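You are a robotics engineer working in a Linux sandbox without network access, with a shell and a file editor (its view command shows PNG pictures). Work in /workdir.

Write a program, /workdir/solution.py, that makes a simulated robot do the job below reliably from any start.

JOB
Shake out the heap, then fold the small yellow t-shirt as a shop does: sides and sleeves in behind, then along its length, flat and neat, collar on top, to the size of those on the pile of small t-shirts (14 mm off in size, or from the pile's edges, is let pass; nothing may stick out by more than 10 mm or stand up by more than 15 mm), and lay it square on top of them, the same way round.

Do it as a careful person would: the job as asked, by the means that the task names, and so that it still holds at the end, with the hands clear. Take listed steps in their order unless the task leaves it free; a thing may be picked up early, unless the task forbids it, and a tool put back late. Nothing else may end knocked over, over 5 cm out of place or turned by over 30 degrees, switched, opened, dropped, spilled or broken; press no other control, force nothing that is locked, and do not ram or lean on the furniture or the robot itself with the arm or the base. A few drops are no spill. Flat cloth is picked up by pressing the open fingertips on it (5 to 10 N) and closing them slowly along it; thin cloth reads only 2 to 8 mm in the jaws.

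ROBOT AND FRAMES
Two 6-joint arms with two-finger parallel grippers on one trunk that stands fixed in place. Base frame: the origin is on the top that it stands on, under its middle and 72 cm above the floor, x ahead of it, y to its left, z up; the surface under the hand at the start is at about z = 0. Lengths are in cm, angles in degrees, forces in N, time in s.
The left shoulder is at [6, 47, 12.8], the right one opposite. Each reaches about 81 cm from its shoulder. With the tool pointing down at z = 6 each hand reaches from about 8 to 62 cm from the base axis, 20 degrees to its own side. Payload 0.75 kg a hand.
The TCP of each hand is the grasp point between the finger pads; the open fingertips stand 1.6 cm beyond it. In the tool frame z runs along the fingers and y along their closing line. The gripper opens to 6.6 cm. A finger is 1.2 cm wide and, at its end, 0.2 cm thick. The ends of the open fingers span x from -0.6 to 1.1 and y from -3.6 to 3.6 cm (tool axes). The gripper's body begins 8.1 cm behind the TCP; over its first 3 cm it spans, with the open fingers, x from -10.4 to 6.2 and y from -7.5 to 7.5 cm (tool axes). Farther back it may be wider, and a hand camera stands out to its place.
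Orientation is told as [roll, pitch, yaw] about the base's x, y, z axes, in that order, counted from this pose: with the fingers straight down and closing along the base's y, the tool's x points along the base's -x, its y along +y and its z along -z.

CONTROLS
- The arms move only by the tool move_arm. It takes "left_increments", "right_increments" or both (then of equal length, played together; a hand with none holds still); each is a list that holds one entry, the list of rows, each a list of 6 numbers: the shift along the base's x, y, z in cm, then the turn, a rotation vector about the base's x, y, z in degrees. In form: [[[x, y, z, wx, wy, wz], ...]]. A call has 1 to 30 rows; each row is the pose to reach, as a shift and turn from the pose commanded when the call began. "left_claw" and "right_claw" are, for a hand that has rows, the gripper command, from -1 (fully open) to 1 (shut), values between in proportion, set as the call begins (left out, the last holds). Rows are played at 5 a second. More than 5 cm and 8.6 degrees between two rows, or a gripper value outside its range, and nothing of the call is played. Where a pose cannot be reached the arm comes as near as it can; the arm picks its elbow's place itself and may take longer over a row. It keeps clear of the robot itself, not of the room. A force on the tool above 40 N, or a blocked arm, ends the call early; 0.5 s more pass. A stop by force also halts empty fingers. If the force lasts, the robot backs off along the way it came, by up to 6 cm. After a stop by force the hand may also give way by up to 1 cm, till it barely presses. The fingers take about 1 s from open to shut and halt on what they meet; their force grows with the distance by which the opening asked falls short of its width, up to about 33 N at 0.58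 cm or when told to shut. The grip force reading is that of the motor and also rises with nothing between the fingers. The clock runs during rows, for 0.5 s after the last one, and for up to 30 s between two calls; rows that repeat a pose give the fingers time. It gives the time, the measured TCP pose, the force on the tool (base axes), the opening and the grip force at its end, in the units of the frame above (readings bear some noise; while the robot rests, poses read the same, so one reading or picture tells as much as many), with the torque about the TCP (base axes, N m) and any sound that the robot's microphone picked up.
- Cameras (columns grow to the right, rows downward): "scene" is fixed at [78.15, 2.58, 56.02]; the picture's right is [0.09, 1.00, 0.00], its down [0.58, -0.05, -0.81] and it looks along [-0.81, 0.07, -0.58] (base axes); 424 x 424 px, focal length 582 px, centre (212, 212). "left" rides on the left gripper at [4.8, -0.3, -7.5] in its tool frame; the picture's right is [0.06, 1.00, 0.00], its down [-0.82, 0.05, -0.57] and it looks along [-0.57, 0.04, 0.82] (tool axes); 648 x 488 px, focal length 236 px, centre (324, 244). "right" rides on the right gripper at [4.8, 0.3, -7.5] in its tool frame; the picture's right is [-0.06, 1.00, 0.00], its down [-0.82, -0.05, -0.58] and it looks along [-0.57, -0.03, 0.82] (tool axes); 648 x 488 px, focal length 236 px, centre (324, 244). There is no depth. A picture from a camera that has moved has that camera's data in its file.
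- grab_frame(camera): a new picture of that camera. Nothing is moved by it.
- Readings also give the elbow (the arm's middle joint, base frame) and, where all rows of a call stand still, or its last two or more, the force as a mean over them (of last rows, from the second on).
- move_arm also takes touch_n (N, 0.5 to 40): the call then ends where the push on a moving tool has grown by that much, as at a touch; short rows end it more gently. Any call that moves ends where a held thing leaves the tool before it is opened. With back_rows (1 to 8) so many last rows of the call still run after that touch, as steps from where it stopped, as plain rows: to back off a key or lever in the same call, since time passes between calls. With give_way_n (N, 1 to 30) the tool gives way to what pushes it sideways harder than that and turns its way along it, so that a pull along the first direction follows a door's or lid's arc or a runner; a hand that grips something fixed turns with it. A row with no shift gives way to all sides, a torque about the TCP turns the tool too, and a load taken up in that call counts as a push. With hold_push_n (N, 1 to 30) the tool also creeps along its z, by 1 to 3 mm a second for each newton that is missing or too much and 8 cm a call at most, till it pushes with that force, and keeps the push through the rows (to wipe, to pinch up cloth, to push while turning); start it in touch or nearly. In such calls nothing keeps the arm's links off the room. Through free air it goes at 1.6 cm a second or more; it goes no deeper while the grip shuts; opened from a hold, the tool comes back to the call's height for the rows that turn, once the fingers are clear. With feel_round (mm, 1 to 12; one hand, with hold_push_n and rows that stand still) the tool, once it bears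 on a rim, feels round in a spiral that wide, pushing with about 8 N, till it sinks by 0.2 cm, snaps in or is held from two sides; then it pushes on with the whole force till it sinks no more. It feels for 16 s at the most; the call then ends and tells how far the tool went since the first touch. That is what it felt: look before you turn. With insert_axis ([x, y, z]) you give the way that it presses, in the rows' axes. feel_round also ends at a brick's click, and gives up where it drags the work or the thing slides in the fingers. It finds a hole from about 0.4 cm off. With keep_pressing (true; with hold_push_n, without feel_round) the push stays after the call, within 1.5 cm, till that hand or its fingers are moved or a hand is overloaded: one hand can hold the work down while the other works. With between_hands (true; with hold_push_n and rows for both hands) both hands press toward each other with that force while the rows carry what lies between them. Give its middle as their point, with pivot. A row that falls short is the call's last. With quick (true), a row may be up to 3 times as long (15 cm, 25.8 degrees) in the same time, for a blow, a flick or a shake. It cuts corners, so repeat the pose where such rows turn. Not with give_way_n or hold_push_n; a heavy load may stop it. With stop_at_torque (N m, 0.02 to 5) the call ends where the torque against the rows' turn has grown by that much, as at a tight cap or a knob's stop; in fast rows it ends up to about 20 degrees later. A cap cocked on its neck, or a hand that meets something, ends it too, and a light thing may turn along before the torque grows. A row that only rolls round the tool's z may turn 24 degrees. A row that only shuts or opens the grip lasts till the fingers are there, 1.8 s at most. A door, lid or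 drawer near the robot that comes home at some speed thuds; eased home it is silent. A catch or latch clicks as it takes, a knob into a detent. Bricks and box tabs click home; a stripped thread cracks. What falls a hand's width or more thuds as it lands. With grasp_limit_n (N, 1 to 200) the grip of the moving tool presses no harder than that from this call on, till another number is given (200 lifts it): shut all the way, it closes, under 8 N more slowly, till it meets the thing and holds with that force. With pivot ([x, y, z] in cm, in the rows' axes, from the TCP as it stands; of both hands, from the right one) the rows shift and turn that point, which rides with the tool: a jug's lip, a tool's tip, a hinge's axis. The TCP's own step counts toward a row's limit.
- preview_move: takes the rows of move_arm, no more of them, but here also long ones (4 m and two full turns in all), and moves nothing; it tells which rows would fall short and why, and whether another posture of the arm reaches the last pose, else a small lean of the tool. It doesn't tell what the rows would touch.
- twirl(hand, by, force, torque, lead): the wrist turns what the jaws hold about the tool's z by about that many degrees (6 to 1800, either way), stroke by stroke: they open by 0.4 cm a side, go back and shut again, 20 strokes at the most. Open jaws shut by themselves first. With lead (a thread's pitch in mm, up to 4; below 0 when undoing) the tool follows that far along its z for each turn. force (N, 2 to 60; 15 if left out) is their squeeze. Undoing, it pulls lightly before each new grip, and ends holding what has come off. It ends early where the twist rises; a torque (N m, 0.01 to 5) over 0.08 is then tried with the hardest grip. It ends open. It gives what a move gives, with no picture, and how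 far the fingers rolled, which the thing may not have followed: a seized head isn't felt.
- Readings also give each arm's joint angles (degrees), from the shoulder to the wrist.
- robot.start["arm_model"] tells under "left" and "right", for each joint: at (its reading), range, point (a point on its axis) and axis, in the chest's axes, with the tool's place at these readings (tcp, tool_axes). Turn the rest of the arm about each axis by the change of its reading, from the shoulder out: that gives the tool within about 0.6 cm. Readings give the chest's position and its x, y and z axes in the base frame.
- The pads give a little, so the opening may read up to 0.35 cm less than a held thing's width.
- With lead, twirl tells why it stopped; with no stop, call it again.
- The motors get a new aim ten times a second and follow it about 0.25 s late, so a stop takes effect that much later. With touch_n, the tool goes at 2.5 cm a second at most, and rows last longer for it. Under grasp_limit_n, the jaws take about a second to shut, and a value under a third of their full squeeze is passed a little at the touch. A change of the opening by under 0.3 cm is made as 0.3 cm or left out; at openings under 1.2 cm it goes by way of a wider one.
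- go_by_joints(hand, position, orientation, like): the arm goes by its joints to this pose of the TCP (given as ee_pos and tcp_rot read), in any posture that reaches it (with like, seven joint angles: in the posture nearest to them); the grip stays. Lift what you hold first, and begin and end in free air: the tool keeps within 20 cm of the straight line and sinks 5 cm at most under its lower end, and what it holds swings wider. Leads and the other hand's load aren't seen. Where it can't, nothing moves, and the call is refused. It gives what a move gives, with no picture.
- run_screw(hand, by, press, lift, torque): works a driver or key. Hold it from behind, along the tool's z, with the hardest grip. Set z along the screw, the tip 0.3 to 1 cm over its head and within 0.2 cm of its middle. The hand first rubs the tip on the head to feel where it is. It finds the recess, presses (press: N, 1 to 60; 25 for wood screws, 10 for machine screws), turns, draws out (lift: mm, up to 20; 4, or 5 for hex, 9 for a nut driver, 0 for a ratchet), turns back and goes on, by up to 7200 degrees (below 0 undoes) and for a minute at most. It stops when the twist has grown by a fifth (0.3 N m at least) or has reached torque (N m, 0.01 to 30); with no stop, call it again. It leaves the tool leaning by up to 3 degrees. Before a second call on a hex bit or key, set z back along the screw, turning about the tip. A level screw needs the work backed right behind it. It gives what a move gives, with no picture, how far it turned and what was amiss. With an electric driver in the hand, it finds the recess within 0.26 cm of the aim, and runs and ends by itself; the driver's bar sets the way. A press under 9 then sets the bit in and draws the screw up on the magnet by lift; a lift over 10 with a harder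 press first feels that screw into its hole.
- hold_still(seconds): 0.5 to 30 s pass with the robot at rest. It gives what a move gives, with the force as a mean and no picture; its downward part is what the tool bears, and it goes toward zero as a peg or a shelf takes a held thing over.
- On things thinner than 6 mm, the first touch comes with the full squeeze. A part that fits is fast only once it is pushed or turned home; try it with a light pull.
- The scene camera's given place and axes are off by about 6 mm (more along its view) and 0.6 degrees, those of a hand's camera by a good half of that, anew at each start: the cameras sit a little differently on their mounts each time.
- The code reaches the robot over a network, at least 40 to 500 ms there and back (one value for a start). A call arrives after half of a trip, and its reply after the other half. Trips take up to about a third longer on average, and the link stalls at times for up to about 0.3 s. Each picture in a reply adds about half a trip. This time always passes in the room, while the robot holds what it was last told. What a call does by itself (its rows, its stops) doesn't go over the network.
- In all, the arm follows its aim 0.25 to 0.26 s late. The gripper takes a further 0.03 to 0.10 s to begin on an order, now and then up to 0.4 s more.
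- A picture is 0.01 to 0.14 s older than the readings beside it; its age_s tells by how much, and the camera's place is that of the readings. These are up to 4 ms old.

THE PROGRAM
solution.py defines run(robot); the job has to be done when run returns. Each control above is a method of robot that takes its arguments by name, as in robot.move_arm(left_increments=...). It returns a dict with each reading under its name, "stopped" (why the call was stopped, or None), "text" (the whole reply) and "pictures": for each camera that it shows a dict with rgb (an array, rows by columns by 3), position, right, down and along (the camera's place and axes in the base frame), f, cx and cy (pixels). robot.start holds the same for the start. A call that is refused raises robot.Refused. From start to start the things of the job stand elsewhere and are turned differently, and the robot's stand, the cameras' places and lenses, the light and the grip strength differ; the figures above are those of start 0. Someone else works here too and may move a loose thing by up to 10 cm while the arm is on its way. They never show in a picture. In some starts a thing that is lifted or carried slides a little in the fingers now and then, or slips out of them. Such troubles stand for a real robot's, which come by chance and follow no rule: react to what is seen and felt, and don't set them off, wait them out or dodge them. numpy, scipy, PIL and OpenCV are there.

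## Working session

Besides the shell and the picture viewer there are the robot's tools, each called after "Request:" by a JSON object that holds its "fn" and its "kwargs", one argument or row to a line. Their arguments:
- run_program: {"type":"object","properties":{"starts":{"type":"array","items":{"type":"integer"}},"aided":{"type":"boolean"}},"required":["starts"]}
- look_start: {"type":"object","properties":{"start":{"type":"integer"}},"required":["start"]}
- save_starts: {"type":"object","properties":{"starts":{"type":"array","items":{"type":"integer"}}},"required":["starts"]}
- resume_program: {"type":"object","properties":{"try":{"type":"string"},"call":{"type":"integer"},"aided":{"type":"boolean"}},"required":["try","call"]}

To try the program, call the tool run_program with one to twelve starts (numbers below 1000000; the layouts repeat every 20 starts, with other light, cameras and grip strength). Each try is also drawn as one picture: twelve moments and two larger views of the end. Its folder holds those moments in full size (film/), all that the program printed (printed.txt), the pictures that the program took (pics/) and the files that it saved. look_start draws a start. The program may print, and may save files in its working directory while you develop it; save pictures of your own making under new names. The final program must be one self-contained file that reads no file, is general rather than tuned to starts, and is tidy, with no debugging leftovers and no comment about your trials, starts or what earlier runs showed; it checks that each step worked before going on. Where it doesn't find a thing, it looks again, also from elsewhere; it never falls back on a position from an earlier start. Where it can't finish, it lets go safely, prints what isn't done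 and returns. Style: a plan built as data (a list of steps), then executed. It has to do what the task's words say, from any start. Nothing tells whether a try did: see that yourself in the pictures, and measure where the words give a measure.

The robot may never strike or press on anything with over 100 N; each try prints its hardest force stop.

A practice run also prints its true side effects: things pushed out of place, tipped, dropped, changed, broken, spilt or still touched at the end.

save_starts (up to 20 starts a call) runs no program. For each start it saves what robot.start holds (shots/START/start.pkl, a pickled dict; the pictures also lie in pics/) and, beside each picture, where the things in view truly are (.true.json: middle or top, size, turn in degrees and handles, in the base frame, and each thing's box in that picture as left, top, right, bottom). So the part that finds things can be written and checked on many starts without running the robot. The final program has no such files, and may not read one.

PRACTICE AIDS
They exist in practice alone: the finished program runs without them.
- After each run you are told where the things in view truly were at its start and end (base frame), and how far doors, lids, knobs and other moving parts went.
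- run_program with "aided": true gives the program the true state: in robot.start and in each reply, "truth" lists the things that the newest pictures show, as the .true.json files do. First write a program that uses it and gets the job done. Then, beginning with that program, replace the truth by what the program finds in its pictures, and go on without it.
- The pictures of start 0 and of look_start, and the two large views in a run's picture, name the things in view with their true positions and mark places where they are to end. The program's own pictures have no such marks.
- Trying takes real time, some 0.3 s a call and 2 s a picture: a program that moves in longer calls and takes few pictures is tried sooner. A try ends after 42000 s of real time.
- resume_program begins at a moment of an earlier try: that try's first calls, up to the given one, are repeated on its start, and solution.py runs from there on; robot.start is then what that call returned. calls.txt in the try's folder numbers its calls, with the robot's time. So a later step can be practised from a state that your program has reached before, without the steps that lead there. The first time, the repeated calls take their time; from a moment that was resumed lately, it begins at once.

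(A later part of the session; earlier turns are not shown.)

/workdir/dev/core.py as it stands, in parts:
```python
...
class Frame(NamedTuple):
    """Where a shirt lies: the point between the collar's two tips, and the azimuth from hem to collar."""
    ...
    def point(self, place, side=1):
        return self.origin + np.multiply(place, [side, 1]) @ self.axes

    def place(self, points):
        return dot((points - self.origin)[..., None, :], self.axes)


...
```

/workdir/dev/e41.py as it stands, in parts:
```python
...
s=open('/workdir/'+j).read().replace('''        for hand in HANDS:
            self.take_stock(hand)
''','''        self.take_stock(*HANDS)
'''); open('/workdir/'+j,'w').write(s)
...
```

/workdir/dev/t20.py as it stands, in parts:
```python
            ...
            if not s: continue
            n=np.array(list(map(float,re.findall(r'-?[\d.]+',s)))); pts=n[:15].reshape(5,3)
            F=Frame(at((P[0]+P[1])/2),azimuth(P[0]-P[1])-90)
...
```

```bash
cd /workdir && cat > dev/t67.py <<'EOF'
import re,glob,sys,ast,numpy as np
rows=[]
for f in sorted(sum([glob.glob(f'/workdir/runs/{p}_start*/trace.txt') for p in sys.argv[1:]],[])):
    L=[l.strip()[3:] for l in open(f) if '>>' in l]; name=f.split('/')[-2].replace('_start','.'); e0=e1=e2=None; last=None; first=False; var=''
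    for l in L:
        if l.startswith('variant'): var=l
        if l.startswith('edges'):
            e=np.array(ast.literal_eval(l[l.index('[['):l.index(']]')+2])); top=l.split()[-1]
            if last=='folded -1': e1=e
            elif last=='folded 1': e2=e; tz=top
            last=None
        if l.startswith('folded -1') or l.startswith('folded 1'): last=l
        if l.startswith('pinched'): gaps=ast.literal_eval(l[8:l.index(']')+1]); span=float(l.split()[-1])
        if l.startswith('folded length'): w=float(l.split()[-1]); first=True
        if l.startswith('box') and first:
            first=False; b=np.array(ast.literal_eval(l[4:l.index(']]')+2])); t=float(re.search(r'top ([\d.]+)',l).group(1))
            print(name,'R1',-e1[0],'R',-e2[0],'L',e2[1],'W',np.round(e2[1]-e2[0],1),tz,'| w',w,gaps,'bbox %.1f mid %.1f len %.1f %.1f top %.1f'%(b[0,:2].sum(),b[1,:2].sum(),b[0,2:].sum(),b[1,2:].sum(),t))
            rows.append(np.r_[e2[1]-e2[0],w,b[0,:2].sum(),b[1,:2].sum(),t,float(tz),-e1[0],-e2[0],e2[1]])
R=np.array(rows); np.set_printoptions(precision=2,suppress=True,linewidth=200); print(R.mean(0)); print(R.std(0)); print(np.corrcoef(R.T)[6:9])
EOF
python3 dev/t67.py 019 020 | sed 's/  */ /g'
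```

```text
019.162 R1 [7.7 7.5 7.3 7.2 7.2] R [7.6 7.6 7.5 7.5 7.5] L [7.9 7.7 7.4 7.2 7.5] W [15.5 15.3 14.9 14.7 15. ] 2.5 | w 14.7 [0.65, 0.72] bbox -0.7 mid -1.8 len 0.5 -0.8 top 7.2
019.162 R1 [7.3 7.3 7.3 7.1 7.5] R [7.4 7.5 7.6 7.5 7.4] L [7.8 7.6 7.5 7.3 7.4] W [15.2 15.1 15.1 14.8 14.8] 3.2 | w 14.8 [0.61, 0.43] bbox 1.5 mid -0.9 len 1.3 -0.3 top 7.5
019.162 R1 [7.6 7.6 7.3 7.2 7.5] R [8.3 8.1 8. 7.8 7.8] L [8.4 8.6 8.5 7.9 7.6] W [16.7 16.7 16.5 15.7 15.4] 3.3 | w 16.3 [0.4, 0.65] bbox 0.6 mid 0.0 len 0.7 -0.5 top 7.2
019.163 R1 [7.6 7.5 7.4 7.4 7.5] R [7.6 7.7 7.7 7.9 7.9] L [8. 7.6 7.7 7.7 8. ] W [15.6 15.3 15.4 15.6 15.9] 2.8 | w 15.3 [0.62, 0.43] bbox 1.2 mid -0.5 len 0.9 -0.3 top 7.3
019.164 R1 [7.5 7.3 7.2 6.8 7.1] R [7.4 7.5 7.6 7.3 7.3] L [7.8 7.8 7.3 7.1 7.3] W [15.2 15.3 14.9 14.4 14.6] 3.0 | w 14.7 [0.67, 0.55] bbox 0.2 mid -1.0 len 0.9 -0.2 top 7.6
019.165 R1 [7.5 7.4 7.4 7.5 7.6] R [7.5 7.5 7.6 7.6 7.5] L [7.8 7.7 7.4 7.7 8.2] W [15.3 15.2 15. 15.3 15.7] 3.0 | w 14.8 [0.63, 0.46] bbox 0.3 mid -1.1 len 0.8 -0.2 top 7.2
019.166 R1 [7. 7.1 7.1 7.3 7.4] R [7.2 7.3 7.3 7.4 7.4] L [8. 7.4 7.1 7.2 7.3] W [15.2 14.7 14.4 14.6 14.7] 2.5 | w 14.4 [0.7, 0.7] bbox 0.0 mid -1.5 len 0.3 -0.6 top 7.6
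019.166 R1 [7.5 7.5 7.5 7.4 7.6] R [7.7 7.6 7.7 7.6 7.6] L [7.8 7.6 7.6 7.4 7.7] W [15.5 15.2 15.3 15. 15.3] 3.0 | w 15.3 [0.64, 0.67] bbox -0.4 mid -1.2 len 0.9 -0.1 top 7.5
019.167 R1 [7.5 7.4 7.5 7.4 7.3] R [8. 8. 8. 7.7 7.5] L [8.4 8.2 7.7 7.5 7.6] W [16.4 16.2 15.7 15.2 15.1] 2.4 | w 15.6 [0.7, 0.61] bbox 1.5 mid 0.2 len 1.6 0.3 top 7.1
019.168 R1 [7.6 7.6 7.7 7.9 8.9] R [8. 8. 8. 8. 8.4] L [8.7 8.7 8. 7.8 7.5] W [16.7 16.7 16. 15.8 15.9] 2.5 | w 15.8 [0.68, 0.74] bbox 1.7 mid 0.0 len 0.8 -0.3 top 7.8
019.168 R1 [7.1 7.2 6.8 6.7 7. ] R [8. 8.3 8. 7.9 8. ] L [8. 8.3 8.2 7.8 7.5] W [16. 16.6 16.2 15.7 15.5] 2.8 | w 16.0 [0.78, 0.81] bbox 0.8 mid -0.5 len 0.9 -0.3 top 7.5
019.169 R1 [7.1 7.2 7.3 7.4 7.7] R [7.2 7.2 7.4 7.5 7.7] L [7.7 7.4 7.3 7.4 7.6] W [14.9 14.6 14.7 14.9 15.3] 2.7 | w 14.6 [0.64, 0.7] bbox 0.9 mid -0.6 len 1.2 -0.4 top 7.4
019.174 R1 [7.8 7.6 7.3 7. 7.1] R [8.1 7.9 7.7 7.3 7.3] L [8.2 7.9 7.8 7.3 7.1] W [16.3 15.8 15.5 14.6 14.4] 3.4 | w 15.3 [0.62, 0.75] bbox 1.1 mid -0.5 len 0.3 -0.7 top 7.4
019.174 R1 [7.3 7.3 7.2 7.1 7.1] R [7.5 7.7 7.7 7.5 7.4] L [8. 7.8 7.4 7.1 7.4] W [15.5 15.5 15.1 14.6 14.8] 2.7 | w 14.8 [0.65, 0.68] bbox 0.8 mid -0.8 len 1.3 -0.5 top 7.4
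019.177 R1 [7. 7.4 7.6 7.7 8.1] R [7.9 7.8 7.9 7.9 8.1] L [8.2 8.1 7.9 8. 8.1] W [16.1 15.9 15.8 15.9 16.2] 3.0 | w 15.7 [0.77, 0.62] bbox 1.3 mid 0.1 len 0.8 -0.2 top 7.2
019.180 R1 [7.4 7.3 7.2 7.1 7.2] R [7.9 7.8 7.8 7.6 7.4] L [8.1 8.1 7.8 7.4 7.8] W [16. 15.9 15.6 15. 15.2] 2.8 | w 15.3 [0.48, 0.71] bbox 0.9 mid -0.1 len 0.7 -0.6 top 7.5
019.181 R1 [7.6 7.4 7.6 8. 8.3] R [7.8 7.8 7.9 8. 7.9] L [7.9 7.9 8. 8. 8.4] W [15.7 15.7 15.9 16. 16.3] 3.0 | w 15.8 [0.77, 0.67] bbox 1.4 mid 0.1 len 1.0 -0.1 top 7.2
019.181 R1 [7.9 7.6 7.7 7.6 7. ] R [8.4 8.1 7.7 7.4 7.3] L [8.2 8. 7.6 7.1 7.5] W [16.6 16.1 15.3 14.5 14.8] 3.0 | w 15.1 [0.65, 0.58] bbox 1.1 mid 0.1 len 0.9 -0.3 top 7.6
020.182 R1 [7.7 7.4 7.4 7.4 7.7] R [7.8 7.8 7.7 7.5 7.6] L [8.1 7.9 7.6 7.5 7.9] W [15.9 15.7 15.3 15. 15.5] 2.6 | w 15.2 [0.69, 0.66] bbox 1.6 mid -0.3 len 0.5 -0.5 top 7.4
020.182 R1 [7.6 7.7 7.6 7.4 7. ] R [7.9 8.2 8.2 8. 7.8] L [8.1 8.1 8. 8. 7.9] W [16. 16.3 16.2 16. 15.7] 2.6 | w 16.2 [0.75, 0.39] bbox 1.1 mid -0.9 len 1.5 -0.5 top 7.8
020.182 R1 [7.6 7.5 7.5 7.3 7.3] R [7.7 7.6 7.7 7.7 7.6] L [8.1 8. 7.6 8.1 8.9] W [15.8 15.6 15.3 15.8 16.5] 3.0 | w 15.1 [0.72, 0.63] bbox 1.3 mid -0.2 len 1.0 -0.1 top 7.3
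020.183 R1 [7.4 7.4 7.3 7.4 7.6] R [7.8 7.5 7.6 7.7 7.9] L [7.9 7.8 7.5 7.5 7.6] W [15.7 15.3 15.1 15.2 15.5] 2.6 | w 15.0 [0.75, 0.68] bbox 0.2 mid -1.1 len 0.2 -0.7 top 7.1
020.183 R1 [7.9 7.6 7.4 7.5 7.8] R [8.2 8.2 7.9 7.9 8.2] L [8.2 8.1 7.9 7.7 7.7] W [16.4 16.3 15.8 15.6 15.9] 3.0 | w 15.8 [0.71, 0.68] bbox 1.7 mid 0.0 len 0.7 -0.4 top 7.1
020.183 R1 [7.8 7.8 7.6 7.1 7.1] R [8.1 8.1 8. 7.7 7.6] L [8.2 8.1 7.6 7.5 7.7] W [16.3 16.2 15.6 15.2 15.3] 2.4 | w 15.5 [0.65, 0.65] bbox 1.2 mid -0.1 len 0.8 -0.2 top 7.3
020.184 R1 [7.7 7.6 7.7 7.8 7.9] R [8.4 8.7 9.2 9.6 9.7] L [8.3 8.3 7.8 7.4 7.2] W [16.7 17. 17. 17. 16.9] 2.6 | w 16.7 [0.64, 0.56] bbox 2.3 mid 0.8 len 1.4 0.0 top 7.4
020.184 R1 [8. 7.8 7.6 7.8 8.2] R [8.3 8.2 7.9 7.6 7.8] L [8.2 8. 7.9 7.6 7.5] W [16.5 16.2 15.8 15.2 15.3] 2.9 | w 15.6 [0.7, 0.7] bbox 1.7 mid 0.0 len 1.0 -0.1 top 7.4
020.184 R1 [7.5 7.3 7.3 7.5 7.8] R [7.4 7.4 7.6 7.7 7.8] L [8. 7.5 7.4 7.4 7.6] W [15.4 14.9 15. 15.1 15.4] 2.6 | w 14.9 [0.67, 0.73] bbox 1.7 mid -0.5 len 0.7 0.0 top 7.2
020.184 R1 [7.8 7.6 7.5 7.5 7.5] R [8.6 8.3 8.3 8.1 7.6] L [8.6 8.3 7.9 7.6 7.4] W [17.2 16.6 16.2 15.7 15. ] 2.6 | w 15.8 [0.76, 0.45] bbox 2.0 mid 0.8 len 0.8 -0.3 top 7.3
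020.184 R1 [7.4 7.7 7.9 8.1 8.4] R [8.1 8.2 8.1 7.9 7.8] L [8.2 8.2 8.3 8.5 9.3] W [16.3 16.4 16.4 16.4 17.1] 3.0 | w 16.4 [0.7, 0.67] bbox 1.7 mid 0.3 len 1.4 0.2 top 7.2
020.185 R1 [7.4 7.5 7.3 7.5 7.7] R [7.7 7.8 7.6 7.6 7.7] L [8.1 7.8 7.4 7.5 7.9] W [15.8 15.6 15. 15.1 15.6] 2.9 | w 15.0 [0.68, 0.7] bbox -0.1 mid -1.0 len 1.0 -0.4 top 7.4
020.186 R1 [7.8 7.8 7.5 7.6 8.1] R [8. 8.1 7.9 7.9 8. ] L [8. 8. 7.9 7.9 7.8] W [16. 16.1 15.8 15.8 15.8] 2.8 | w 15.9 [0.63, 0.43] bbox 1.5 mid 0.1 len 0.4 -0.5 top 7.4
020.186 R1 [7.7 7.6 7.6 7.5 7.6] R [7.8 7.9 7.9 7.6 7.6] L [8.1 8. 7.7 7.5 7.6] W [15.9 15.9 15.6 15.1 15.2] 2.9 | w 15.2 [0.73, 0.59] bbox 1.0 mid 0.0 len 1.0 -0.4 top 7.8
020.186 R1 [7.6 7.5 7.6 7.7 8. ] R [7.6 7.7 7.7 7.7 7.6] L [7.9 7.6 7.5 7.4 7.9] W [15.5 15.3 15.2 15.1 15.5] 2.5 | w 15.1 [0.73, 0.69] bbox 0.5 mid -1.0 len 0.4 -0.6 top 7.4
020.187 R1 [8.6 7.9 7.2 7.6 7.6] R [9.9 9.5 8.3 8. 7.8] L [7.9 7.9 7.9 7.6 7.9] W [17.8 17.4 16.2 15.6 15.7] 2.8 | w 16.1 [0.76, 0.57] bbox 2.3 mid 0.8 len 0.9 -0.2 top 7.3
020.187 R1 [7.5 7.4 7.4 7.4 7.4] R [7.8 7.9 7.8 7.7 7.6] L [8.4 8.2 7.6 7.5 7.6] W [16.2 16.1 15.4 15.2 15.2] 2.9 | w 15.2 [0.63, 0.65] bbox 1.6 mid -0.1 len 1.0 -0.3 top 7.2
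020.188 R1 [7.8 7.5 7.6 7.3 7.1] R [7.9 7.8 7.9 7.6 7.5] L [9. 9.3 7.5 7.5 7.5] W [16.9 17.1 15.4 15.1 15. ] 3.1 | w 15.2 [0.43, 0.49] bbox 1.1 mid -0.2 len 0.7 -0.3 top 7.9
020.188 R1 [7.6 7.6 7.8 7.8 7.8] R [8.6 8.8 9. 9.1 9.2] L [8.1 8. 7.9 7.6 7.4] W [16.7 16.8 16.9 16.7 16.6] 2.7 | w 16.7 [0.64, 0.38] bbox 2.3 mid 0.8 len 0.6 -0.4 top 7.2
020.188 R1 [7.8 8.1 7.7 7.2 7.2] R [8.1 8.1 8.2 7.7 7.7] L [8.2 8.2 7.8 7.5 7.6] W [16.3 16.3 16. 15.2 15.3] 3.6 | w 15.7 [0.41, 0.38] bbox 1.1 mid 0.0 len 1.2 -0.3 top 7.7
020.188 R1 [7.7 7.6 7.6 7.4 7.5] R [7.3 7.4 7.5 7.4 7.4] L [7.7 7.4 7.2 7.3 7.3] W [15. 14.8 14.7 14.7 14.7] 3.1 | w 14.5 [0.67, 0.41] bbox -0.3 mid -1.4 len 0.4 -0.2 top 7.7
020.188 R1 [7.5 7.4 7.5 7.5 7.3] R [7.6 7.7 7.8 7.7 7.6] L [8. 7.7 7.6 7.5 7.8] W [15.6 15.4 15.4 15.2 15.4] 2.9 | w 15.3 [0.7, 0.52] bbox 1.1 mid -0.2 len 0.2 -0.7 top 7.8
020.189 R1 [7.8 7.6 7.5 7.4 7.7] R [7.6 7.6 7.6 7.7 7.6] L [8. 7.8 7.5 7.4 7.8] W [15.6 15.4 15.1 15.1 15.4] 2.9 | w 14.9 [0.67, 0.64] bbox 0.5 mid -0.4 len 1.2 -0.1 top 7.2
020.190 R1 [7.9 7.8 7.5 7.4 7.6] R [7.7 7.6 7.5 7.4 7.4] L [7.8 7.7 7.4 7.1 7.3] W [15.5 15.3 14.9 14.5 14.7] 2.9 | w 14.8 [0.72, 0.7] bbox 0.2 mid -1.1 len 1.2 0.1 top 7.2
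020.193 R1 [7.7 7.7 7.6 7.5 7.7] R [8.2 8.3 8.2 8.1 7.9] L [8.2 8.2 8.2 8.1 7.8] W [16.4 16.5 16.4 16.2 15.7] 2.7 | w 16.2 [0.78, 0.63] bbox 1.4 mid -0.2 len 1.5 0.2 top 7.4
020.197 R1 [7.7 7.6 7.3 7.2 7.6] R [7.9 7.7 7.6 7.5 7.5] L [8.1 8. 7.4 7.3 7.6] W [16. 15.7 15. 14.8 15.1] 3.1 | w 14.8 [0.64, 0.38] bbox 1.3 mid 0.1 len 0.9 -0.6 top 7.3
020.201 R1 [7.8 7.4 7.4 7.4 7.4] R [7.5 7.7 7.6 7.6 7.8] L [8.1 7.9 7.4 7.6 7.9] W [15.6 15.6 15. 15.2 15.7] 3.0 | w 14.9 [0.75, 0.38] bbox 0.2 mid -0.7 len 0.6 -0.3 top 7.3
[15.99 15.86 15.53 15.31 15.46 15.38 1.03 -0.35 7.4 2.85 7.61 7.52 7.45 7.42 7.57 7.89 7.89 7.85 7.76 7.75 8.1 7.96 7.68 7.56 7.71]
[0.6 0.66 0.59 0.58 0.59 0.58 0.72 0.62 0.21 0.26 0.28 0.2 0.2 0.28 0.4 0.46 0.42 0.36 0.4 0.44 0.25 0.35 0.3 0.3 0.4 ]
[[ 0.65 0.63 0.67 0.6 0.46 0.65 1. 0.87 -0.11 -0.09 0.28 0.28 0.33 0.41 0.32 0.61 0.65 0.67 0.58 0.5 0.44 0.41 0.52 0.38 0.12]
 [ 0.79 0.76 0.75 0.62 0.48 0.72 0.87 1. -0.13 0.04 0.36 0.39 0.39 0.41 0.28 0.74 0.73 0.74 0.6 0.5 0.53 0.55 0.61 0.39 0.15]
 [-0.03 0.06 -0.06 -0.19 -0.29 -0.1 -0.11 -0.13 1. 0.14 -0.03 0.04 0.11 -0.16 -0.21 -0.14 -0.07 -0.01 -0.15 -0.15 0.17 0.19 -0.1 -0.17 -0.26]]
```

```bash
cd /workdir && grep -n -B22 'setback shake the stopped' runs/020_start188/trace.txt | cut -c1-230 | grep -v 'shirt \[\[' ; echo; grep -B9 'the cloth is not in the fingers' runs/020_start188/trace.txt runs/020_start186/trace.txt  runs/020_start187/trace.txt runs/020_start184/trace.txt -h | grep -v 'shirt \[\[' | cut -c1-160
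```

```text
2124-#655 shake_out/shake_by_ends/take/take/look {'camera': 'right'} t=None real=7400
2125-  >> aim right [19.2  0.2  0. ] [0.1 0.  0. ] 0.09
2126-#656 shake_out/shake_by_ends/take/take/look {'camera': 'left'} t=None real=7401
2127-  >> aim left [51.3 17.1  0. ] [0.2 0.2 0. ] 0.16
2128-#657 shake_out/shake_by_ends/take/take/go {} t=1152.0 real=7405
2129-      left 3 [50.68, 17.52, 1.77] [-1.7, 2.7, 5.1] F [-4.8, 2.6, 3.7] gap 3.51 0.1
2130-      right 3 [18.88, -0.17, 1.81] [-2.6, -1.2, 12.5] F [-0.8, 1.3, 5.4] gap 3.48 0.1
2132-#658 shake_out/shake_by_ends/take/take {'right_claw': 1.0, 'left_claw': 1.0, 'hold_push_n': 8.0} t=1154.5 real=7417
2133-      left 3 [50.66, 17.52, 1.75] [-1.6, 2.8, 5.1] F [0.2, 0.5, 10.9] gap 0.23 33.0
2134-      right 3 [18.97, -0.06, 1.28] [-1.8, -1.3, 12.5] F [0.8, 0.6, 12.0] gap 0.17 33.1
2136-#659 shake_out/shake_by_ends/take/take/go {} t=1155.8 real=7424
2137-      left 3 [50.48, 17.62, 3.75] [-0.9, 3.8, 5.0] F [2.0, -0.9, -6.1] gap 0.23 32.2
2138-      right 3 [18.86, -0.41, 3.24] [-3.2, -0.6, 12.3] F [-0.6, 3.1, -6.5] gap 0.17 33.1
2140-#660 shake_out/shake_by_ends/carry/go {'quick': True} t=1157.6 real=7433
2141-      left 6 [41.04, 19.58, 23.64] [5.6, 5.0, 34.5] F [1.8, 0.1, 2.4] gap 0.23 33.2
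2142-      right 6 [22.35, -6.77, 26.28] [-3.2, 0.8, 39.2] F [-1.2, 1.0, 2.0] gap 0.17 32.7
2143-      !! stopped in row 6 (left hand): the force on the tool passed its limit at 54 N (the readings are from after the stop); the commanded pose is now the measured one ['stops so far: 1, the hardest at 54 N', 'stopped in row
2145:  >> setback shake the stopped in row 6 (left hand): the force on the tool passed its limit at 54 N (the readings are from after the stop); the commanded pose is now the measured one

  >> aim right [14.4 -3.4  0. ] [0. 0. 0.] 0.06
#49 fold_side/take/take/go {} t=68.9 real=609
      left 2 [43.8, 0.76, 1.87] [-0.2, -17.0, 8.9] F [5.2, -8.6, 6.6] gap 2.99 0.2
      right 2 [14.18, -3.84, 1.76] [-2.7, 1.1, 55.5] F [0.2, 2.0, 4.0] gap 3.39 0.0
#50 fold_side/take/take {'left_claw': 1.0, 'right_claw': 1.0, 'hold_push_n': 8.0} t=75.0 real=705
      left 3 [44.15, 0.6, 1.84] [-0.8, -17.8, 8.9] F [-7.3, 9.7, 11.4] gap 0.35 12.9
      right 3 [14.26, -3.63, 1.3] [-2.2, 0.4, 55.6] F [-0.2, -1.3, 12.1] gap 0.0 25.8
  >> setback fold one  the cloth is not in the fingers
--
  >> aim right [12.   5.5  0. ] [0.2 0.1 0. ] 0.06
#349 fold_side/take/take/go {} t=597.6 real=4008
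      left 3 [39.96, 13.63, 1.99] [-0.6, 2.9, 13.8] F [0.5, -1.1, 10.0] gap 2.99 0.3
      right 3 [12.24, 5.05, 1.85] [0.8, 2.8, 149.7] F [-0.1, 1.3, 3.8] gap 3.39 0.0
#350 fold_side/take/take {'left_claw': 1.0, 'right_claw': 1.0, 'hold_push_n': 8.0} t=603.8 real=4055
      left 3 [40.06, 13.54, 1.98] [-1.0, 2.6, 13.8] F [2.6, -1.6, 10.7] gap 0.38 10.3
      right 3 [12.24, 5.22, 1.13] [0.1, 2.4, 149.7] F [0.1, 2.1, 11.6] gap 0.0 26.0
  >> setback fold the  the cloth is not in the fingers
--
  >> aim right [11.7  5.3  0. ] [0.2 0.  0. ] 0.04
#358 fold_side/take/take/go {} t=613.0 real=4077
      left 3 [39.92, 13.86, 2.01] [-0.2, 3.2, 14.5] F [0.8, -1.3, 7.1] gap 2.96 0.0
      right 3 [11.85, 4.97, 1.75] [0.4, 2.7, 150.5] F [-1.1, 0.7, 3.5] gap 3.39 0.0
#359 fold_side/take/take {'left_claw': 1.0, 'right_claw': 1.0, 'hold_push_n': 8.0} t=619.1 real=4123
      left 3 [40.05, 13.76, 1.96] [-0.7, 2.9, 14.3] F [2.9, -3.8, 11.8] gap 0.38 9.7
      right 3 [12.05, 5.1, 1.17] [-0.3, 2.4, 150.5] F [-0.7, -0.2, 11.2] gap 0.0 25.2
  >> setback fold the  the cloth is not in the fingers
--
  >> aim right [14.8 -4.5  0. ] [0.2 0.1 0. ] 0.04
#493 fold_side/take/take/go {} t=861.0 real=5320
      left 3 [43.2, 3.46, 1.97] [0.4, -6.9, 15.7] F [7.4, -11.6, 12.5] gap 2.96 0.1
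      right 3 [15.14, -4.83, 1.75] [-2.4, 1.0, 62.4] F [0.3, 0.8, 3.7] gap 3.39 0.0
#494 fold_side/take/take {'left_claw': 1.0, 'right_claw': 1.0, 'hold_push_n': 8.0} t=867.1 real=5461
      left 3 [43.34, 3.38, 1.93] [-0.2, -7.3, 15.6] F [5.8, -7.6, 10.3] gap 0.38 7.1
      right 3 [15.13, -4.59, 1.36] [-2.3, 0.1, 62.3] F [0.0, -0.8, 11.6] gap 0.0 2.9
  >> setback fold one  the cloth is not in the fingers
--
      left 3 [43.15, 3.59, 1.94] [0.3, -7.2, 14.0] F [7.2, -9.3, 10.7] gap 2.99 0.1
      right 3 [14.47, -3.65, 1.74] [-2.6, 0.9, 60.6] F [-0.4, 1.7, 4.1] gap 3.39 0.0
      !! None ['stops so far: 1, the hardest at 54 N']
#710 fold_side/take/take {'left_claw': 1.0, 'right_claw': 1.0, 'hold_push_n': 8.0} t=1243.5 real=7826
      left 3 [43.21, 3.47, 1.96] [-0.2, -7.4, 13.9] F [-3.1, 3.8, 11.4] gap 0.35 10.1
      right 3 [14.45, -3.5, 1.32] [-2.2, 0.2, 60.6] F [-0.1, 1.0, 12.0] gap 0.0 25.9
      !! None ['stops so far: 1, the hardest at 54 N']
  >> setback fold one  the cloth is not in the fingers
--
      left 3 [43.66, 3.74, 1.98] [0.6, -6.8, 15.0] F [3.9, -5.1, 7.7] gap 2.99 0.1
      right 3 [15.17, -4.43, 1.78] [-2.2, 1.1, 61.7] F [-0.5, 0.3, 3.6] gap 3.39 0.1
      !! None ['stops so far: 1, the hardest at 54 N']
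#719 fold_side/take/take {'left_claw': 1.0, 'right_claw': 1.0, 'hold_push_n': 8.0} t=1259.0 real=7903
      left 3 [43.8, 3.58, 1.93] [-0.1, -7.3, 15.2] F [6.4, -9.0, 11.2] gap 0.35 11.2
      right 3 [15.3, -4.22, 1.34] [-2.2, 0.6, 61.8] F [-0.5, 0.5, 11.9] gap 0.0 25.5
      !! None ['stops so far: 1, the hardest at 54 N']
  >> setback fold one  the cloth is not in the fingers
--
  >> aim right [12.3  5.7  0. ] [0.2 0.1 0. ] 0.06
#73 fold_side/take/take/go {} t=120.0 real=1086
      left 3 [40.36, 12.74, 1.9] [0.6, -2.0, 11.4] F [2.1, -0.7, 7.7] gap 3.0 0.1
      right 3 [13.14, 5.06, 2.02] [0.5, 2.9, 148.0] F [-0.3, 3.3, 4.5] gap 3.4 0.0
#74 fold_side/take/take {'left_claw': 1.0, 'right_claw': 1.0, 'hold_push_n': 8.0} t=126.0 real=1159
      left 3 [40.39, 12.56, 1.86] [0.1, -2.3, 11.5] F [2.2, -3.4, 12.0] gap 0.4 12.3
      right 3 [13.14, 5.28, 1.64] [-0.1, 2.5, 148.1] F [-0.3, 1.4, 12.5] gap 0.0 25.9
  >> setback fold the  the cloth is not in the fingers
--
  >> aim right [23.4 -8.8  0. ] [0.2 0.5 0. ] 0.05
#35 shake_out/<genexpr>/hang_by_hem/take/take/go {} t=46.9 real=470
      left 3 [23.24, 15.89, 1.85] [2.0, -1.4, -56.4] F [0.6, -1.2, 3.9] gap 3.51 0.1
      right 3 [23.98, -8.29, 1.86] [-4.6, -3.2, 46.1] F [-0.8, 1.1, 10.9] gap 3.44 0.1
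#36 shake_out/<genexpr>/hang_by_hem/take/take {'left_claw': 1.0, 'right_claw': 1.0, 'hold_push_n': 8.0} t=48.9 real=493
      left 3 [23.22, 15.93, 1.59] [2.0, -1.0, -56.4] F [-2.6, 2.9, 6.3] gap 0.06 30.4
      right 3 [23.91, -8.07, 1.82] [-4.3, -3.6, 46.3] F [-0.7, 1.6, 11.5] gap 0.23 31.3
  >> setback shake the the cloth is not in the fingers
--
#729 shake_out/<genexpr>/hang_by_hem/take/take {'left_claw': 1.0, 'right_claw': 1.0, 'hold_push_n': 8.0} t=1458.1 real=9111
      left 3 [46.1, 21.19, 1.57] [0.0, 2.5, -108.8] F [-0.1, 0.2, 10.5] gap 0.31 33.6
      right 3 [28.44, 12.49, 2.36] [2.6, -21.2, 96.6] F [-5.9, -15.4, 10.0] gap 0.11 33.1
#730 shake_out/<genexpr>/hang_by_hem/take/take/go {} t=1459.5 real=9125
      left 3 [45.8, 21.39, 3.95] [-1.2, 2.8, -108.6] F [-0.6, 1.2, -6.4] gap 0.31 33.5
      right 3 [27.69, 12.38, 3.78] [3.6, -19.8, 97.2] F [3.4, 6.4, -3.4] gap 0.08 33.3
  >> setback shake the the cloth is not in the fingers
```

```bash
cd /workdir && for n in 187 184 182 189 197 185; do echo == $n; grep '>>' runs/020_start$n/trace.txt | grep 'pile \|push \|setback\|box' | cut -c6-170 | sed 's/np.float64//g' | tail -22; done
```

```text
== 187
push right [ 30.7 -17.2] 16 arc [1.0, 15.0, 15.0, 0.0]
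pile [ 31.5 -17.1] 15 [([31.7, -17.9], 15), ([31.9, -18.0], 15)]
box [[1.3, 0.3, 0.5, 0.5], [0.1, -0.2, 0.2, -0.5]] [1.6 1.3 0.8 0.9] [6.2 6.9] 4 top 7.2 ['is 16 mm off in size']
box [[1.1, 0.2, 0.4, 0.7], [0.1, -0.1, 0.2, -0.3]] [1.3 1.1 0.7 0.8] [6.1 6.8] 3 top 7.1 []
pile [ 31.4 -17.2] 16 [([31.7, -17.9], 15), ([31.9, -18.0], 15)]
push right [ 30.  -29.3] -29 arc [3.0, 12.5, -45.0, 0.0]
pile [ 29.2 -29.2] -32 [([29.4, -29.9], -34), ([29.9, -29.6], -30)]
push right [ 27.7 -41.2] 18 arc [3.0, 12.5, 50.0, 0.0]
pile [ 26.4 -42.6] 8 [([25.9, -43.1], 10), ([26.1, -42.4], 13)]
push right [ 22.3 -24.3] 18 arc [1.0, 18.75, 10.0, 0.0]
setback slide the the pile is not in sight
setback slide the the pile is not in sight
setback slide the the pile is not in sight
setback slide the the pile is not in sight
pile [ 22.9 -24.6] 17 [([22.1, -25.6], 18), ([22.1, -25.1], 21)]
push right [ 27.6 -40.2] 17 arc [3.0, 16.25, 0.0, 0.0]
pile [ 26.4 -40.1] 9 [([26.0, -40.9], 11), ([26.2, -40.4], 15)]
push right [ 23.6 -29.2] 19 arc [1.0, 11.25, 10.0, 0.0]
pile [ 24.4 -29. ] 16 [([23.7, -30.0], 17), ([23.9, -30.2], 19)]
push right [ 27.5 -39.9] 16 arc [3.0, 11.25, 0.0, 0.0]
pile [ 26.7 -39.6] 8 [([25.9, -40.5], 8), ([26.1, -40.2], 13)]
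box [[0.9, 0.5, 1.3, 0.3], [0.0, 0.1, 0.7, -0.5]] [1.7 1.3 1.  1. ] [6.2 7. ] -1 top 7.1 ['is 17 mm off in size']
== 184
pile [ 34.1 -31.9] -14 [([33.4, -32.0], -15), ([33.7, -31.9], -15)]
pile [ 34.1 -32. ] -15 [([33.4, -32.0], -15), ([33.7, -31.9], -15)]
push right [ 31.9 -17.3] 15 arc [1.0, 15.0, 30.0, 8.0]
pile [ 34.6 -16.6] 14 [([34.1, -16.7], 14), ([34.4, -16.8], 14)]
box [[0.8, 1.2, 0.3, 0.5], [0.1, 0.7, 0.0, -0.3]] [2.  1.2 0.9 1.2] [6.4 7.2] -2 top 7.3 ['is 20 mm off in size']
box [[0.7, 1.3, 0.4, 0.6], [0.1, 0.7, 0.1, -0.2]] [2.  1.3 0.8 1. ] [6.3 7. ] -1 top 7.2 ['is 20 mm off in size']
setback pat the s the folded shirt is 20 mm off in size
pile [ 34.7 -16.6] 14 [([34.2, -16.7], 14), ([34.4, -16.8], 14)]
push right [ 33.  -32.5] -26 arc [3.0, 16.25, -40.0, 0.0]
pile [ 33.4 -32.5] -29 [([32.7, -32.5], -29), ([33.0, -32.2], -28)]
setback shake the the cloth is not in the fingers
pile [ 33.4 -32.5] -29 [([32.7, -32.5], -29), ([33.0, -32.2], -28)]
push right [ 34.5 -15.6] 21 arc [1.0, 17.5, 50.0, 0.0]
pile [ 34.5 -15.5] 20 [([34.0, -15.6], 19), ([34.2, -15.6], 20)]
box [[1.2, 0.5, 0.8, 0.6], [0.2, 0.1, 0.4, -0.2]] [1.7 1.2 0.9 1. ] [6.3 7. ] 1 top 7.2 ['is 17 mm off in size']
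box [[1.0, 0.6, 0.8, 0.7], [0.2, 0.2, 0.4, -0.2]] [1.6 1.  0.7 0.9] [6.3 6.9] 1 top 7.2 ['is 16 mm off in size']
pile [ 34.5 -15.5] 19 [([34.0, -15.6], 19), ([34.2, -15.6], 20)]
push right [ 33.2 -28.8] -31 arc [3.0, 13.75, -50.0, 0.0]
pile [ 32.3 -29. ] -32 [([31.7, -28.9], -31), ([31.6, -28.8], -29)]
push right [ 29.3 -47. ] 13 arc [3.0, 18.75, 45.0, 0.0]
pile [ 29.  -47.1] 12 [([28.2, -46.9], 11), ([28.0, -46.7], 12)]
box [[0.6, 0.8, 0.9, 0.9], [-0.1, 0.2, 0.4, -0.1]] [1.9 0.9 0.8 1. ] [6.3 7. ] -1 top 7.3 ['is 19 mm off in size']
== 182
pile [ 29.7 -17.8] 20 [([30.0, -17.9], 20), ([30.3, -17.9], 19)]
push right [ 33.5 -32.3] 10 arc [3.0, 15.0, -10.0, 0.0]
pile [ 33.8 -31.2] 6 [([34.1, -31.3], 6), ([34.3, -31.2], 6)]
pile [ 33.8 -31.2] 6 [([34.1, -31.3], 6), ([34.3, -31.2], 6)]
push right [ 30.6 -17.9] 21 arc [1.0, 13.75, 15.0, 0.0]
pile [ 31.5 -17.7] 20 [([31.8, -17.8], 20), ([32.0, -17.8], 20)]
box [[0.6, 0.5, 0.8, 0.7], [-0.2, -0.7, 0.1, -0.6]] [1.5 0.8 0.6 1.7] [6.8 7.7] 8 top 7.8 ['is 15 mm off in size', 'stands up by 17 mm']
box [[0.3, 0.5, 0.9, 0.8], [-0.3, -0.8, 0.1, -0.5]] [1.7 0.9 0.4 1.7] [6.7 7.7] 8 top 7.8 ['is 17 mm off in size', 'stands up by 17 mm']
setback pat the s the folded shirt is 17 mm off in size and stands up by 17 mm
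pile [ 31.5 -17.7] 20 [([31.8, -17.8], 20), ([32.0, -17.8], 20)]
push right [ 33.3 -32.4] -5 arc [3.0, 15.0, -25.0, 0.0]
pile [ 33.7 -31.9] -8 [([34.0, -31.9], -8), ([34.2, -31.8], -8)]
pile [ 33.7 -31.8] -8 [([34.0, -31.9], -8), ([34.2, -31.8], -8)]
push right [ 32.  -17.1] 22 arc [1.0, 15.0, 30.0, 0.0]
pile [ 32.9 -16.5] 21 [([33.2, -16.7], 22), ([33.4, -16.5], 21)]
box [[0.7, 0.6, 0.2, 0.8], [-0.1, -0.1, -0.1, -0.0]] [1.3 0.8 1.  1.3] [6.7 7.3] 2 top 7.3 []
pile [ 33.1 -16.5] 19 [([33.2, -16.7], 22), ([33.4, -16.5], 21)]
push right [ 33.4 -31.3] -16 arc [3.0, 15.0, -35.0, 0.0]
pile [ 32.3 -30.6] -15 [([32.5, -30.5], -17), ([32.8, -30.5], -17)]
push right [ 33.7 -40.4] 15 arc [3.0, 10.0, 30.0, 8.0]
pile [ 33.2 -39.8] 11 [([33.5, -39.9], 10), ([33.7, -39.8], 10)]
box [[0.5, 0.2, 0.2, 0.8], [-0.3, -0.3, -0.1, 0.0]] [1.  0.8 0.7 1.5] [6.7 7.5] 3 top 7.4 []
== 189
pile [ 31.2 -25.3] -37 [([31.1, -24.8], -37), ([31.2, -25.2], -38)]
pile [ 31.2 -25.3] -37 [([31.1, -24.8], -37), ([31.2, -25.2], -38)]
push right [ 34.9 -15. ] 13 arc [1.0, 11.25, 50.0, -8.0]
pile [ 35.1 -14.6] 12 [([35.0, -14.3], 12), ([35.3, -14.4], 11)]
box [[-0.2, 0.7, 0.4, 0.8], [-0.6, 0.2, 0.1, -0.2]] [1.2 0.8 0.6 1.1] [6.3 7.1] 1 top 7.2 []
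pile [ 35.6 -14.6] 10 [([35.0, -14.3], 12), ([35.3, -14.4], 11)]
push left [ 36.4 -18.3] 15 arc [3.0, 3.75, 5.0, 0.0]
pile [ 36.3 -18. ] 10 [([35.8, -17.8], 10), ([36.1, -17.7], 9)]
push right [ 34.6 -27.7] -30 arc [3.0, 10.0, -40.0, 0.0]
pile [ 33.  -27.4] -27 [([33.0, -26.9], -26), ([33.2, -27.0], -27)]
box [[-0.3, 0.6, 0.6, 0.9], [-0.6, 0.1, 0.2, -0.0]] [1.4 0.9 0.5 1.2] [6.3 7.2] 0 top 7.3 []
== 197
pile [ 35.6 -25.6] -32 [([35.3, -25.9], -32), ([35.4, -26.3], -33)]
pile [ 35.6 -25.6] -32 [([35.3, -25.9], -32), ([35.4, -26.3], -33)]
push right [ 35.4 -14.7] 18 arc [1.0, 11.25, 50.0, 8.0]
pile [ 37.  -13.8] 17 [([36.8, -14.2], 16), ([37.1, -14.3], 15)]
box [[0.9, 0.4, 0.2, 0.7], [0.3, -0.2, -0.0, -0.6]] [1.3 0.9 0.7 1.2] [6.3 7.2] 1 top 7.3 []
pile [ 37.  -13.8] 16 [([36.8, -14.2], 16), ([37.1, -14.3], 15)]
push left [ 38.4 -17.3] 26 arc [3.0, 3.75, 10.0, 0.0]
pile [ 37.8 -16.9] 20 [([37.6, -17.2], 20), ([37.1, -14.3], 15)]
push right [ 37.9 -26.7] -20 arc [3.0, 10.0, -40.0, 0.0]
pile [ 37.2 -26.6] -18 [([37.0, -26.7], -18), ([37.1, -14.3], 15)]
box [[1.2, 0.0, 0.3, 0.8], [0.3, -0.5, -0.0, -0.2]] [1.2 1.2 0.8 1.3] [6.5 7.3] 3 top 7.4 []
== 185
pile [ 29.1 -29. ] 32 [([28.9, -29.0], 32), ([29.3, -29.1], 31)]
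pile [ 29.1 -29. ] 32 [([28.9, -29.0], 32), ([29.3, -29.1], 31)]
push right [ 24.2 -20.3] 27 arc [1.0, 10.0, -5.0, 0.0]
pile [ 24.5 -20.3] 28 [([24.3, -20.2], 28), ([24.7, -20.4], 27)]
push right [ 29.  -18.1] 23 arc [0.0, 5.0, -5.0, 0.0]
pile [ 28.6 -17.7] 27 [([28.5, -17.7], 27), ([28.7, -18.0], 26)]
box [[0.2, -0.3, 0.5, 0.5], [-0.6, -0.4, 0.2, -0.6]] [1.1 0.6 0.5 1.4] [6.7 7.4] 3 top 7.4 []
pile [ 28.6 -17.7] 28 [([28.5, -17.7], 27), ([28.7, -18.0], 26)]
push right [ 33.3 -26.6] 28 arc [3.0, 10.0, 0.0, 0.0]
pile [ 32.9 -25.9] 26 [([32.8, -25.8], 25), ([32.9, -25.7], 24)]
push right [ 28.9 -28.9] 31 arc [2.0, 5.0, 5.0, 8.0]
pile [ 28.  -29.4] 28 [([27.8, -29.3], 27), ([27.9, -29.2], 26)]
box [[0.1, -0.1, 0.5, 0.5], [-0.7, -0.3, 0.3, -0.7]] [1.  0.7 0.5 1.3] [6.7 7.3] 3 top 7.4 []
```

```bash
cd /workdir && cat > dev/t68.py <<'EOF'
import re,glob,sys,ast,numpy as np
from core import *
np.set_printoptions(precision=1,suppress=True,linewidth=200); rows=[]
for f in sorted(sum([glob.glob(f'/workdir/runs/{p}_start*/trace.txt') for p in sys.argv[1:]],[])):
    name=f.split('/')[-2].replace('_start','.'); last=None; S=None; prev=None; seq=[]; hands={}
    for l in open(f):
        l=l.strip()
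        if l.startswith('#'): who=l.split()[1]
        if l.startswith('left ') or l.startswith('right '):
            hands[l.split()[0]]=(np.array(ast.literal_eval(l[l.index('['):l.index(']')+1])),float(l.split()[-2]))
        if l.startswith('shirt'):
            v=re.findall(r'-?[\d.]+',l); S=np.array(list(map(float,v[:15]))).reshape(5,3); seq.append((who,S,dict(hands)))
        if l.startswith('>> edges'):
            e=np.array(ast.literal_eval(l[l.index('[['):l.index(']]')+2])); o=np.array(l[l.index('[')+1:l.index(']')].split(),float); up=float(l[l.index(']')+1:].split()[0]); F=Frame(o,up)
            if last=='>> folded 1':
                F1,e1,S1=prev; d=np.array([4,11,17,25,31.])
                R=F1.place(F.point(np.c_[e[0],d]))[:,0]; L=F1.place(F.point(np.c_[e[1],d]))[:,0]
                mv=F1.place(S)-F1.place(S1); k=[i for i,s in enumerate(seq) if 'fold_side/take' in s[0]][-1]
                print(name,'W11 %.1f'%(e[1,1]-e[0,1]),'dR',(R-e1[0])[[0,1,2,4]],'L',L[[0,1,2,4]],'flap hem,tip',mv[[1,2],0],'neck',mv[4],'tipseq',np.array([F1.place(s[1][2])[0] for s in seq[k:k+4]]),'tip2',F1.place(S[3]),[g[1] for g in seq[k][2].values()])
                rows.append(np.r_[e[1,1]-e[0,1],(R-e1[0])[1],L[1],mv[[1,2],0],mv[4]])
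            prev=F,e,S; last=None
        if l.startswith('>> folded'): last=l
R=np.array(rows); np.set_printoptions(precision=2); print(R.mean(0)); print(R.std(0)); print(np.corrcoef(R.T)[0])
EOF
cd dev; python3 t68.py 020 | sed 's/  */ /g'
```

```text
020.182 W11 15.7 dR [1.6 1. 0.9 0.8] L [9.8 9.3 8.8 8.6] flap hem,tip [0.3 0.9] neck [2.1 0.4] tipseq [2.5 2.9 3.3 3.4] tip2 [1. 8.4] [0.36, 0.39]
020.182 W11 16.3 dR [ 0.9 0.5 0.1 -0.5] L [9.3 9. 8.7 8.1] flap hem,tip [0.1 0.3] neck [2.2 0.2] tipseq [-4. -4. -3.8 -3.8] tip2 [4.1 8.2] [0.3, 0.33]
020.182 W11 15.6 dR [ 1.4 1.1 0.6 -0.2] L [9.6 9.1 8.4 9. ] flap hem,tip [0.3 1.2] neck [ 1.9 -0.2] tipseq [2.4 2.4 3.3 3.3] tip2 [2.6 8. ] [0.36, 0.42]
020.183 W11 15.3 dR [1.1 1.2 0.8 0.3] L [9.4 9.1 8.6 8.2] flap hem,tip [0.1 0.8] neck [2.2 0.2] tipseq [1.4 1.4 2.3 2.2] tip2 [2.2 7.8] [0.37, 0.34]
020.183 W11 16.3 dR [1.3 0.8 0.7 0.3] L [9.8 9.5 9. 8.4] flap hem,tip [-0. 0.] neck [2.3 0.4] tipseq [2.4 2.2 2.3 2.3] tip2 [4.5 8.9] [0.37, 0.31]
020.183 W11 16.2 dR [1.2 1. 0.7 0.1] L [9.7 9.4 8.7 8.3] flap hem,tip [0.5 0.3] neck [1.9 0.1] tipseq [2.7 2.8 2.7 2.7] tip2 [ 6.1 10.7] [0.41, 0.37]
020.184 W11 17.0 dR [ 0.8 0.3 -0.2 -0.8] L [9.8 9.7 9.1 8.2] flap hem,tip [-1.2 -0.3] neck [2.5 0.1] tipseq [2. 1.8 1.8 1.8] tip2 [6.1 9.2] [0.36, 0.39]
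020.184 W11 16.2 dR [1.1 0.6 0.4 0.4] L [9.6 9. 8.6 7.5] flap hem,tip [-0. 0.] neck [2.2 0.3] tipseq [2.2 2.2 2.2 2.2] tip2 [2.3 8.3] [0.34, 0.39]
020.184 W11 14.9 dR [1.8 1.2 0.7 0.3] L [9.6 8.8 8.4 7.8] flap hem,tip [0.7 1.3] neck [2.2 0.2] tipseq [1.9 1.9 3. 3. ] tip2 [2.2 7.6] [0.36, 0.48]
020.184 W11 16.6 dR [0.7 0.5 0.2 0.4] L [10. 9.5 8.9 7.9] flap hem,tip [0.5 0.9] neck [1.9 0.3] tipseq [2.1 2.4 3. 2.9] tip2 [4.2 7.6] [0.39, 0.31]
020.184 W11 16.4 dR [1.4 1. 0.7 0.3] L [10.2 9.6 9.2 9. ] flap hem,tip [ 0. -2.4] neck [2.3 0.2] tipseq [ 3.8 -0.3 1.4 1.2] tip2 [ 2.8 11.1] [0.34, 0.34]
020.185 W11 15.6 dR [1. 0.7 0.5 0.3] L [9.4 8.8 8.2 8.2] flap hem,tip [1. 0.1] neck [2. 0.5] tipseq [-2. -1.9 -1.9 -2. ] tip2 [2.3 8. ] [0.36, 0.31]
020.186 W11 16.1 dR [ 1.8 1.1 0.4 -0.7] L [9.9 9.3 8.7 7.4] flap hem,tip [-0.4 0.7] neck [2.3 0.3] tipseq [1.3 1.3 1.7 1.7] tip2 [2.7 8.6] [0.33, 0.26]
020.186 W11 15.9 dR [1.4 0.8 0.5 0.1] L [9.5 9.1 8.5 7.6] flap hem,tip [-0.8 0.8] neck [ 1.6 -0. ] tipseq [0.9 0.9 1.3 1.3] tip2 [2.4 8. ] [0.36, 0.4]
020.186 W11 15.3 dR [1.9 1.2 0.9 0.4] L [9.8 9. 8.5 7.9] flap hem,tip [-0.1 0.4] neck [2.6 0.4] tipseq [2.4 2.3 2.7 2.7] tip2 [0.2 7.2] [0.4, 0.23]
020.187 W11 17.4 dR [ 0.5 -0.3 -0.2 -0.3] L [9.6 9.2 8.7 7.8] flap hem,tip [-0.6 0.1] neck [2. 0.] tipseq [-4.1 -4.1 -4. -4. ] tip2 [3.5 7.8] [0.32, 0.32]
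020.187 W11 16.1 dR [1. 0.7 0.7 0.7] L [9.7 9.4 8.7 8.5] flap hem,tip [ 0.7 -0.1] neck [1.7 0.2] tipseq [-2.4 -2.4 -2.5 -2.5] tip2 [0.7 6.4] [0.38, 0.29]
020.188 W11 17.1 dR [ 0.9 0.5 0.3 -0.3] L [10. 10.1 8.1 7.6] flap hem,tip [0.2 0.2] neck [ 2.2 -0.4] tipseq [-3.1 -3.1 -2.9 -2.9] tip2 [ 5.8 10.7] [0.29, 0.17]
020.188 W11 16.8 dR [ 0.8 0.1 -0.1 -0.6] L [9.5 9.2 9. 8.3] flap hem,tip [0.1 0.3] neck [1.5 0.6] tipseq [3.4 3.6 3.6 3.6] tip2 [1.4 8.6] [0.32, 0.32]
020.188 W11 16.3 dR [1.3 1.4 0.7 0.2] L [9.8 9.6 8.9 8.3] flap hem,tip [0.1 1.3] neck [ 2.3 -0.4] tipseq [3.8 3.8 5. 5. ] tip2 [ 2.7 13.7] [0.38, 0.23]
020.188 W11 14.8 dR [2.1 1.6 1.2 0.4] L [9.4 8.8 8.2 7.6] flap hem,tip [-0.2 1.5] neck [ 2.2 -0.6] tipseq [2.2 2.2 3.6 3.6] tip2 [3.6 7.5] [0.38, 0.32]
020.188 W11 15.4 dR [ 1.5 0.9 0.6 -0.1] L [9.5 8.9 8.5 7.9] flap hem,tip [-0.5 0.3] neck [1.8 0.3] tipseq [-2.4 -2.4 -2.2 -2.3] tip2 [3.4 8.2] [0.29, 0.35]
020.189 W11 15.4 dR [1.6 1.2 0.9 0.6] L [9.4 9. 8.5 8.3] flap hem,tip [0.6 1.1] neck [2.5 0.5] tipseq [3.5 3.5 4.3 4.4] tip2 [3.9 8.7] [0.36, 0.31]
020.190 W11 15.3 dR [1.9 1.5 1. 0.5] L [9.5 9. 8.4 7.6] flap hem,tip [0.4 0.6] neck [2.3 0.4] tipseq [-0.1 -0.1 0.1 0.1] tip2 [3.9 7.7] [0.35, 0.38]
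020.193 W11 16.5 dR [1. 0.7 0.5 0.4] L [9.7 9.5 9.3 8.4] flap hem,tip [0.3 0.5] neck [1.6 0.7] tipseq [0. 0. 0.1 0.1] tip2 [-0.7 7.9] [0.41, 0.33]
020.197 W11 15.7 dR [1.1 1.1 0.8 1. ] L [9.4 9.2 8.5 8.5] flap hem,tip [0.7 0.2] neck [2.3 0.5] tipseq [-0.8 -0.9 -0.9 -0.9] tip2 [2.4 8.3] [0.38, 0.42]
020.201 W11 15.6 dR [ 1.8 0.9 0.7 -0.3] L [9.6 9.1 8.2 8. ] flap hem,tip [1.6 1.7] neck [ 2.2 -0.2] tipseq [2.7 3.5 4.2 4.2] tip2 [7.1 8.2] [0.38, 0.3]
[15.99 0.86 9.22 0.17 0.47 2.1 0.19]
[0.65 0.42 0.3 0.57 0.76 0.27 0.32]
[ 1. -0.83 0.74 -0.33 -0.46 -0.22 0.02]
```

```bash
cd /workdir/dev && OMP_NUM_THREADS=1 python3 t64.py 020
```

```text
(no output)
```

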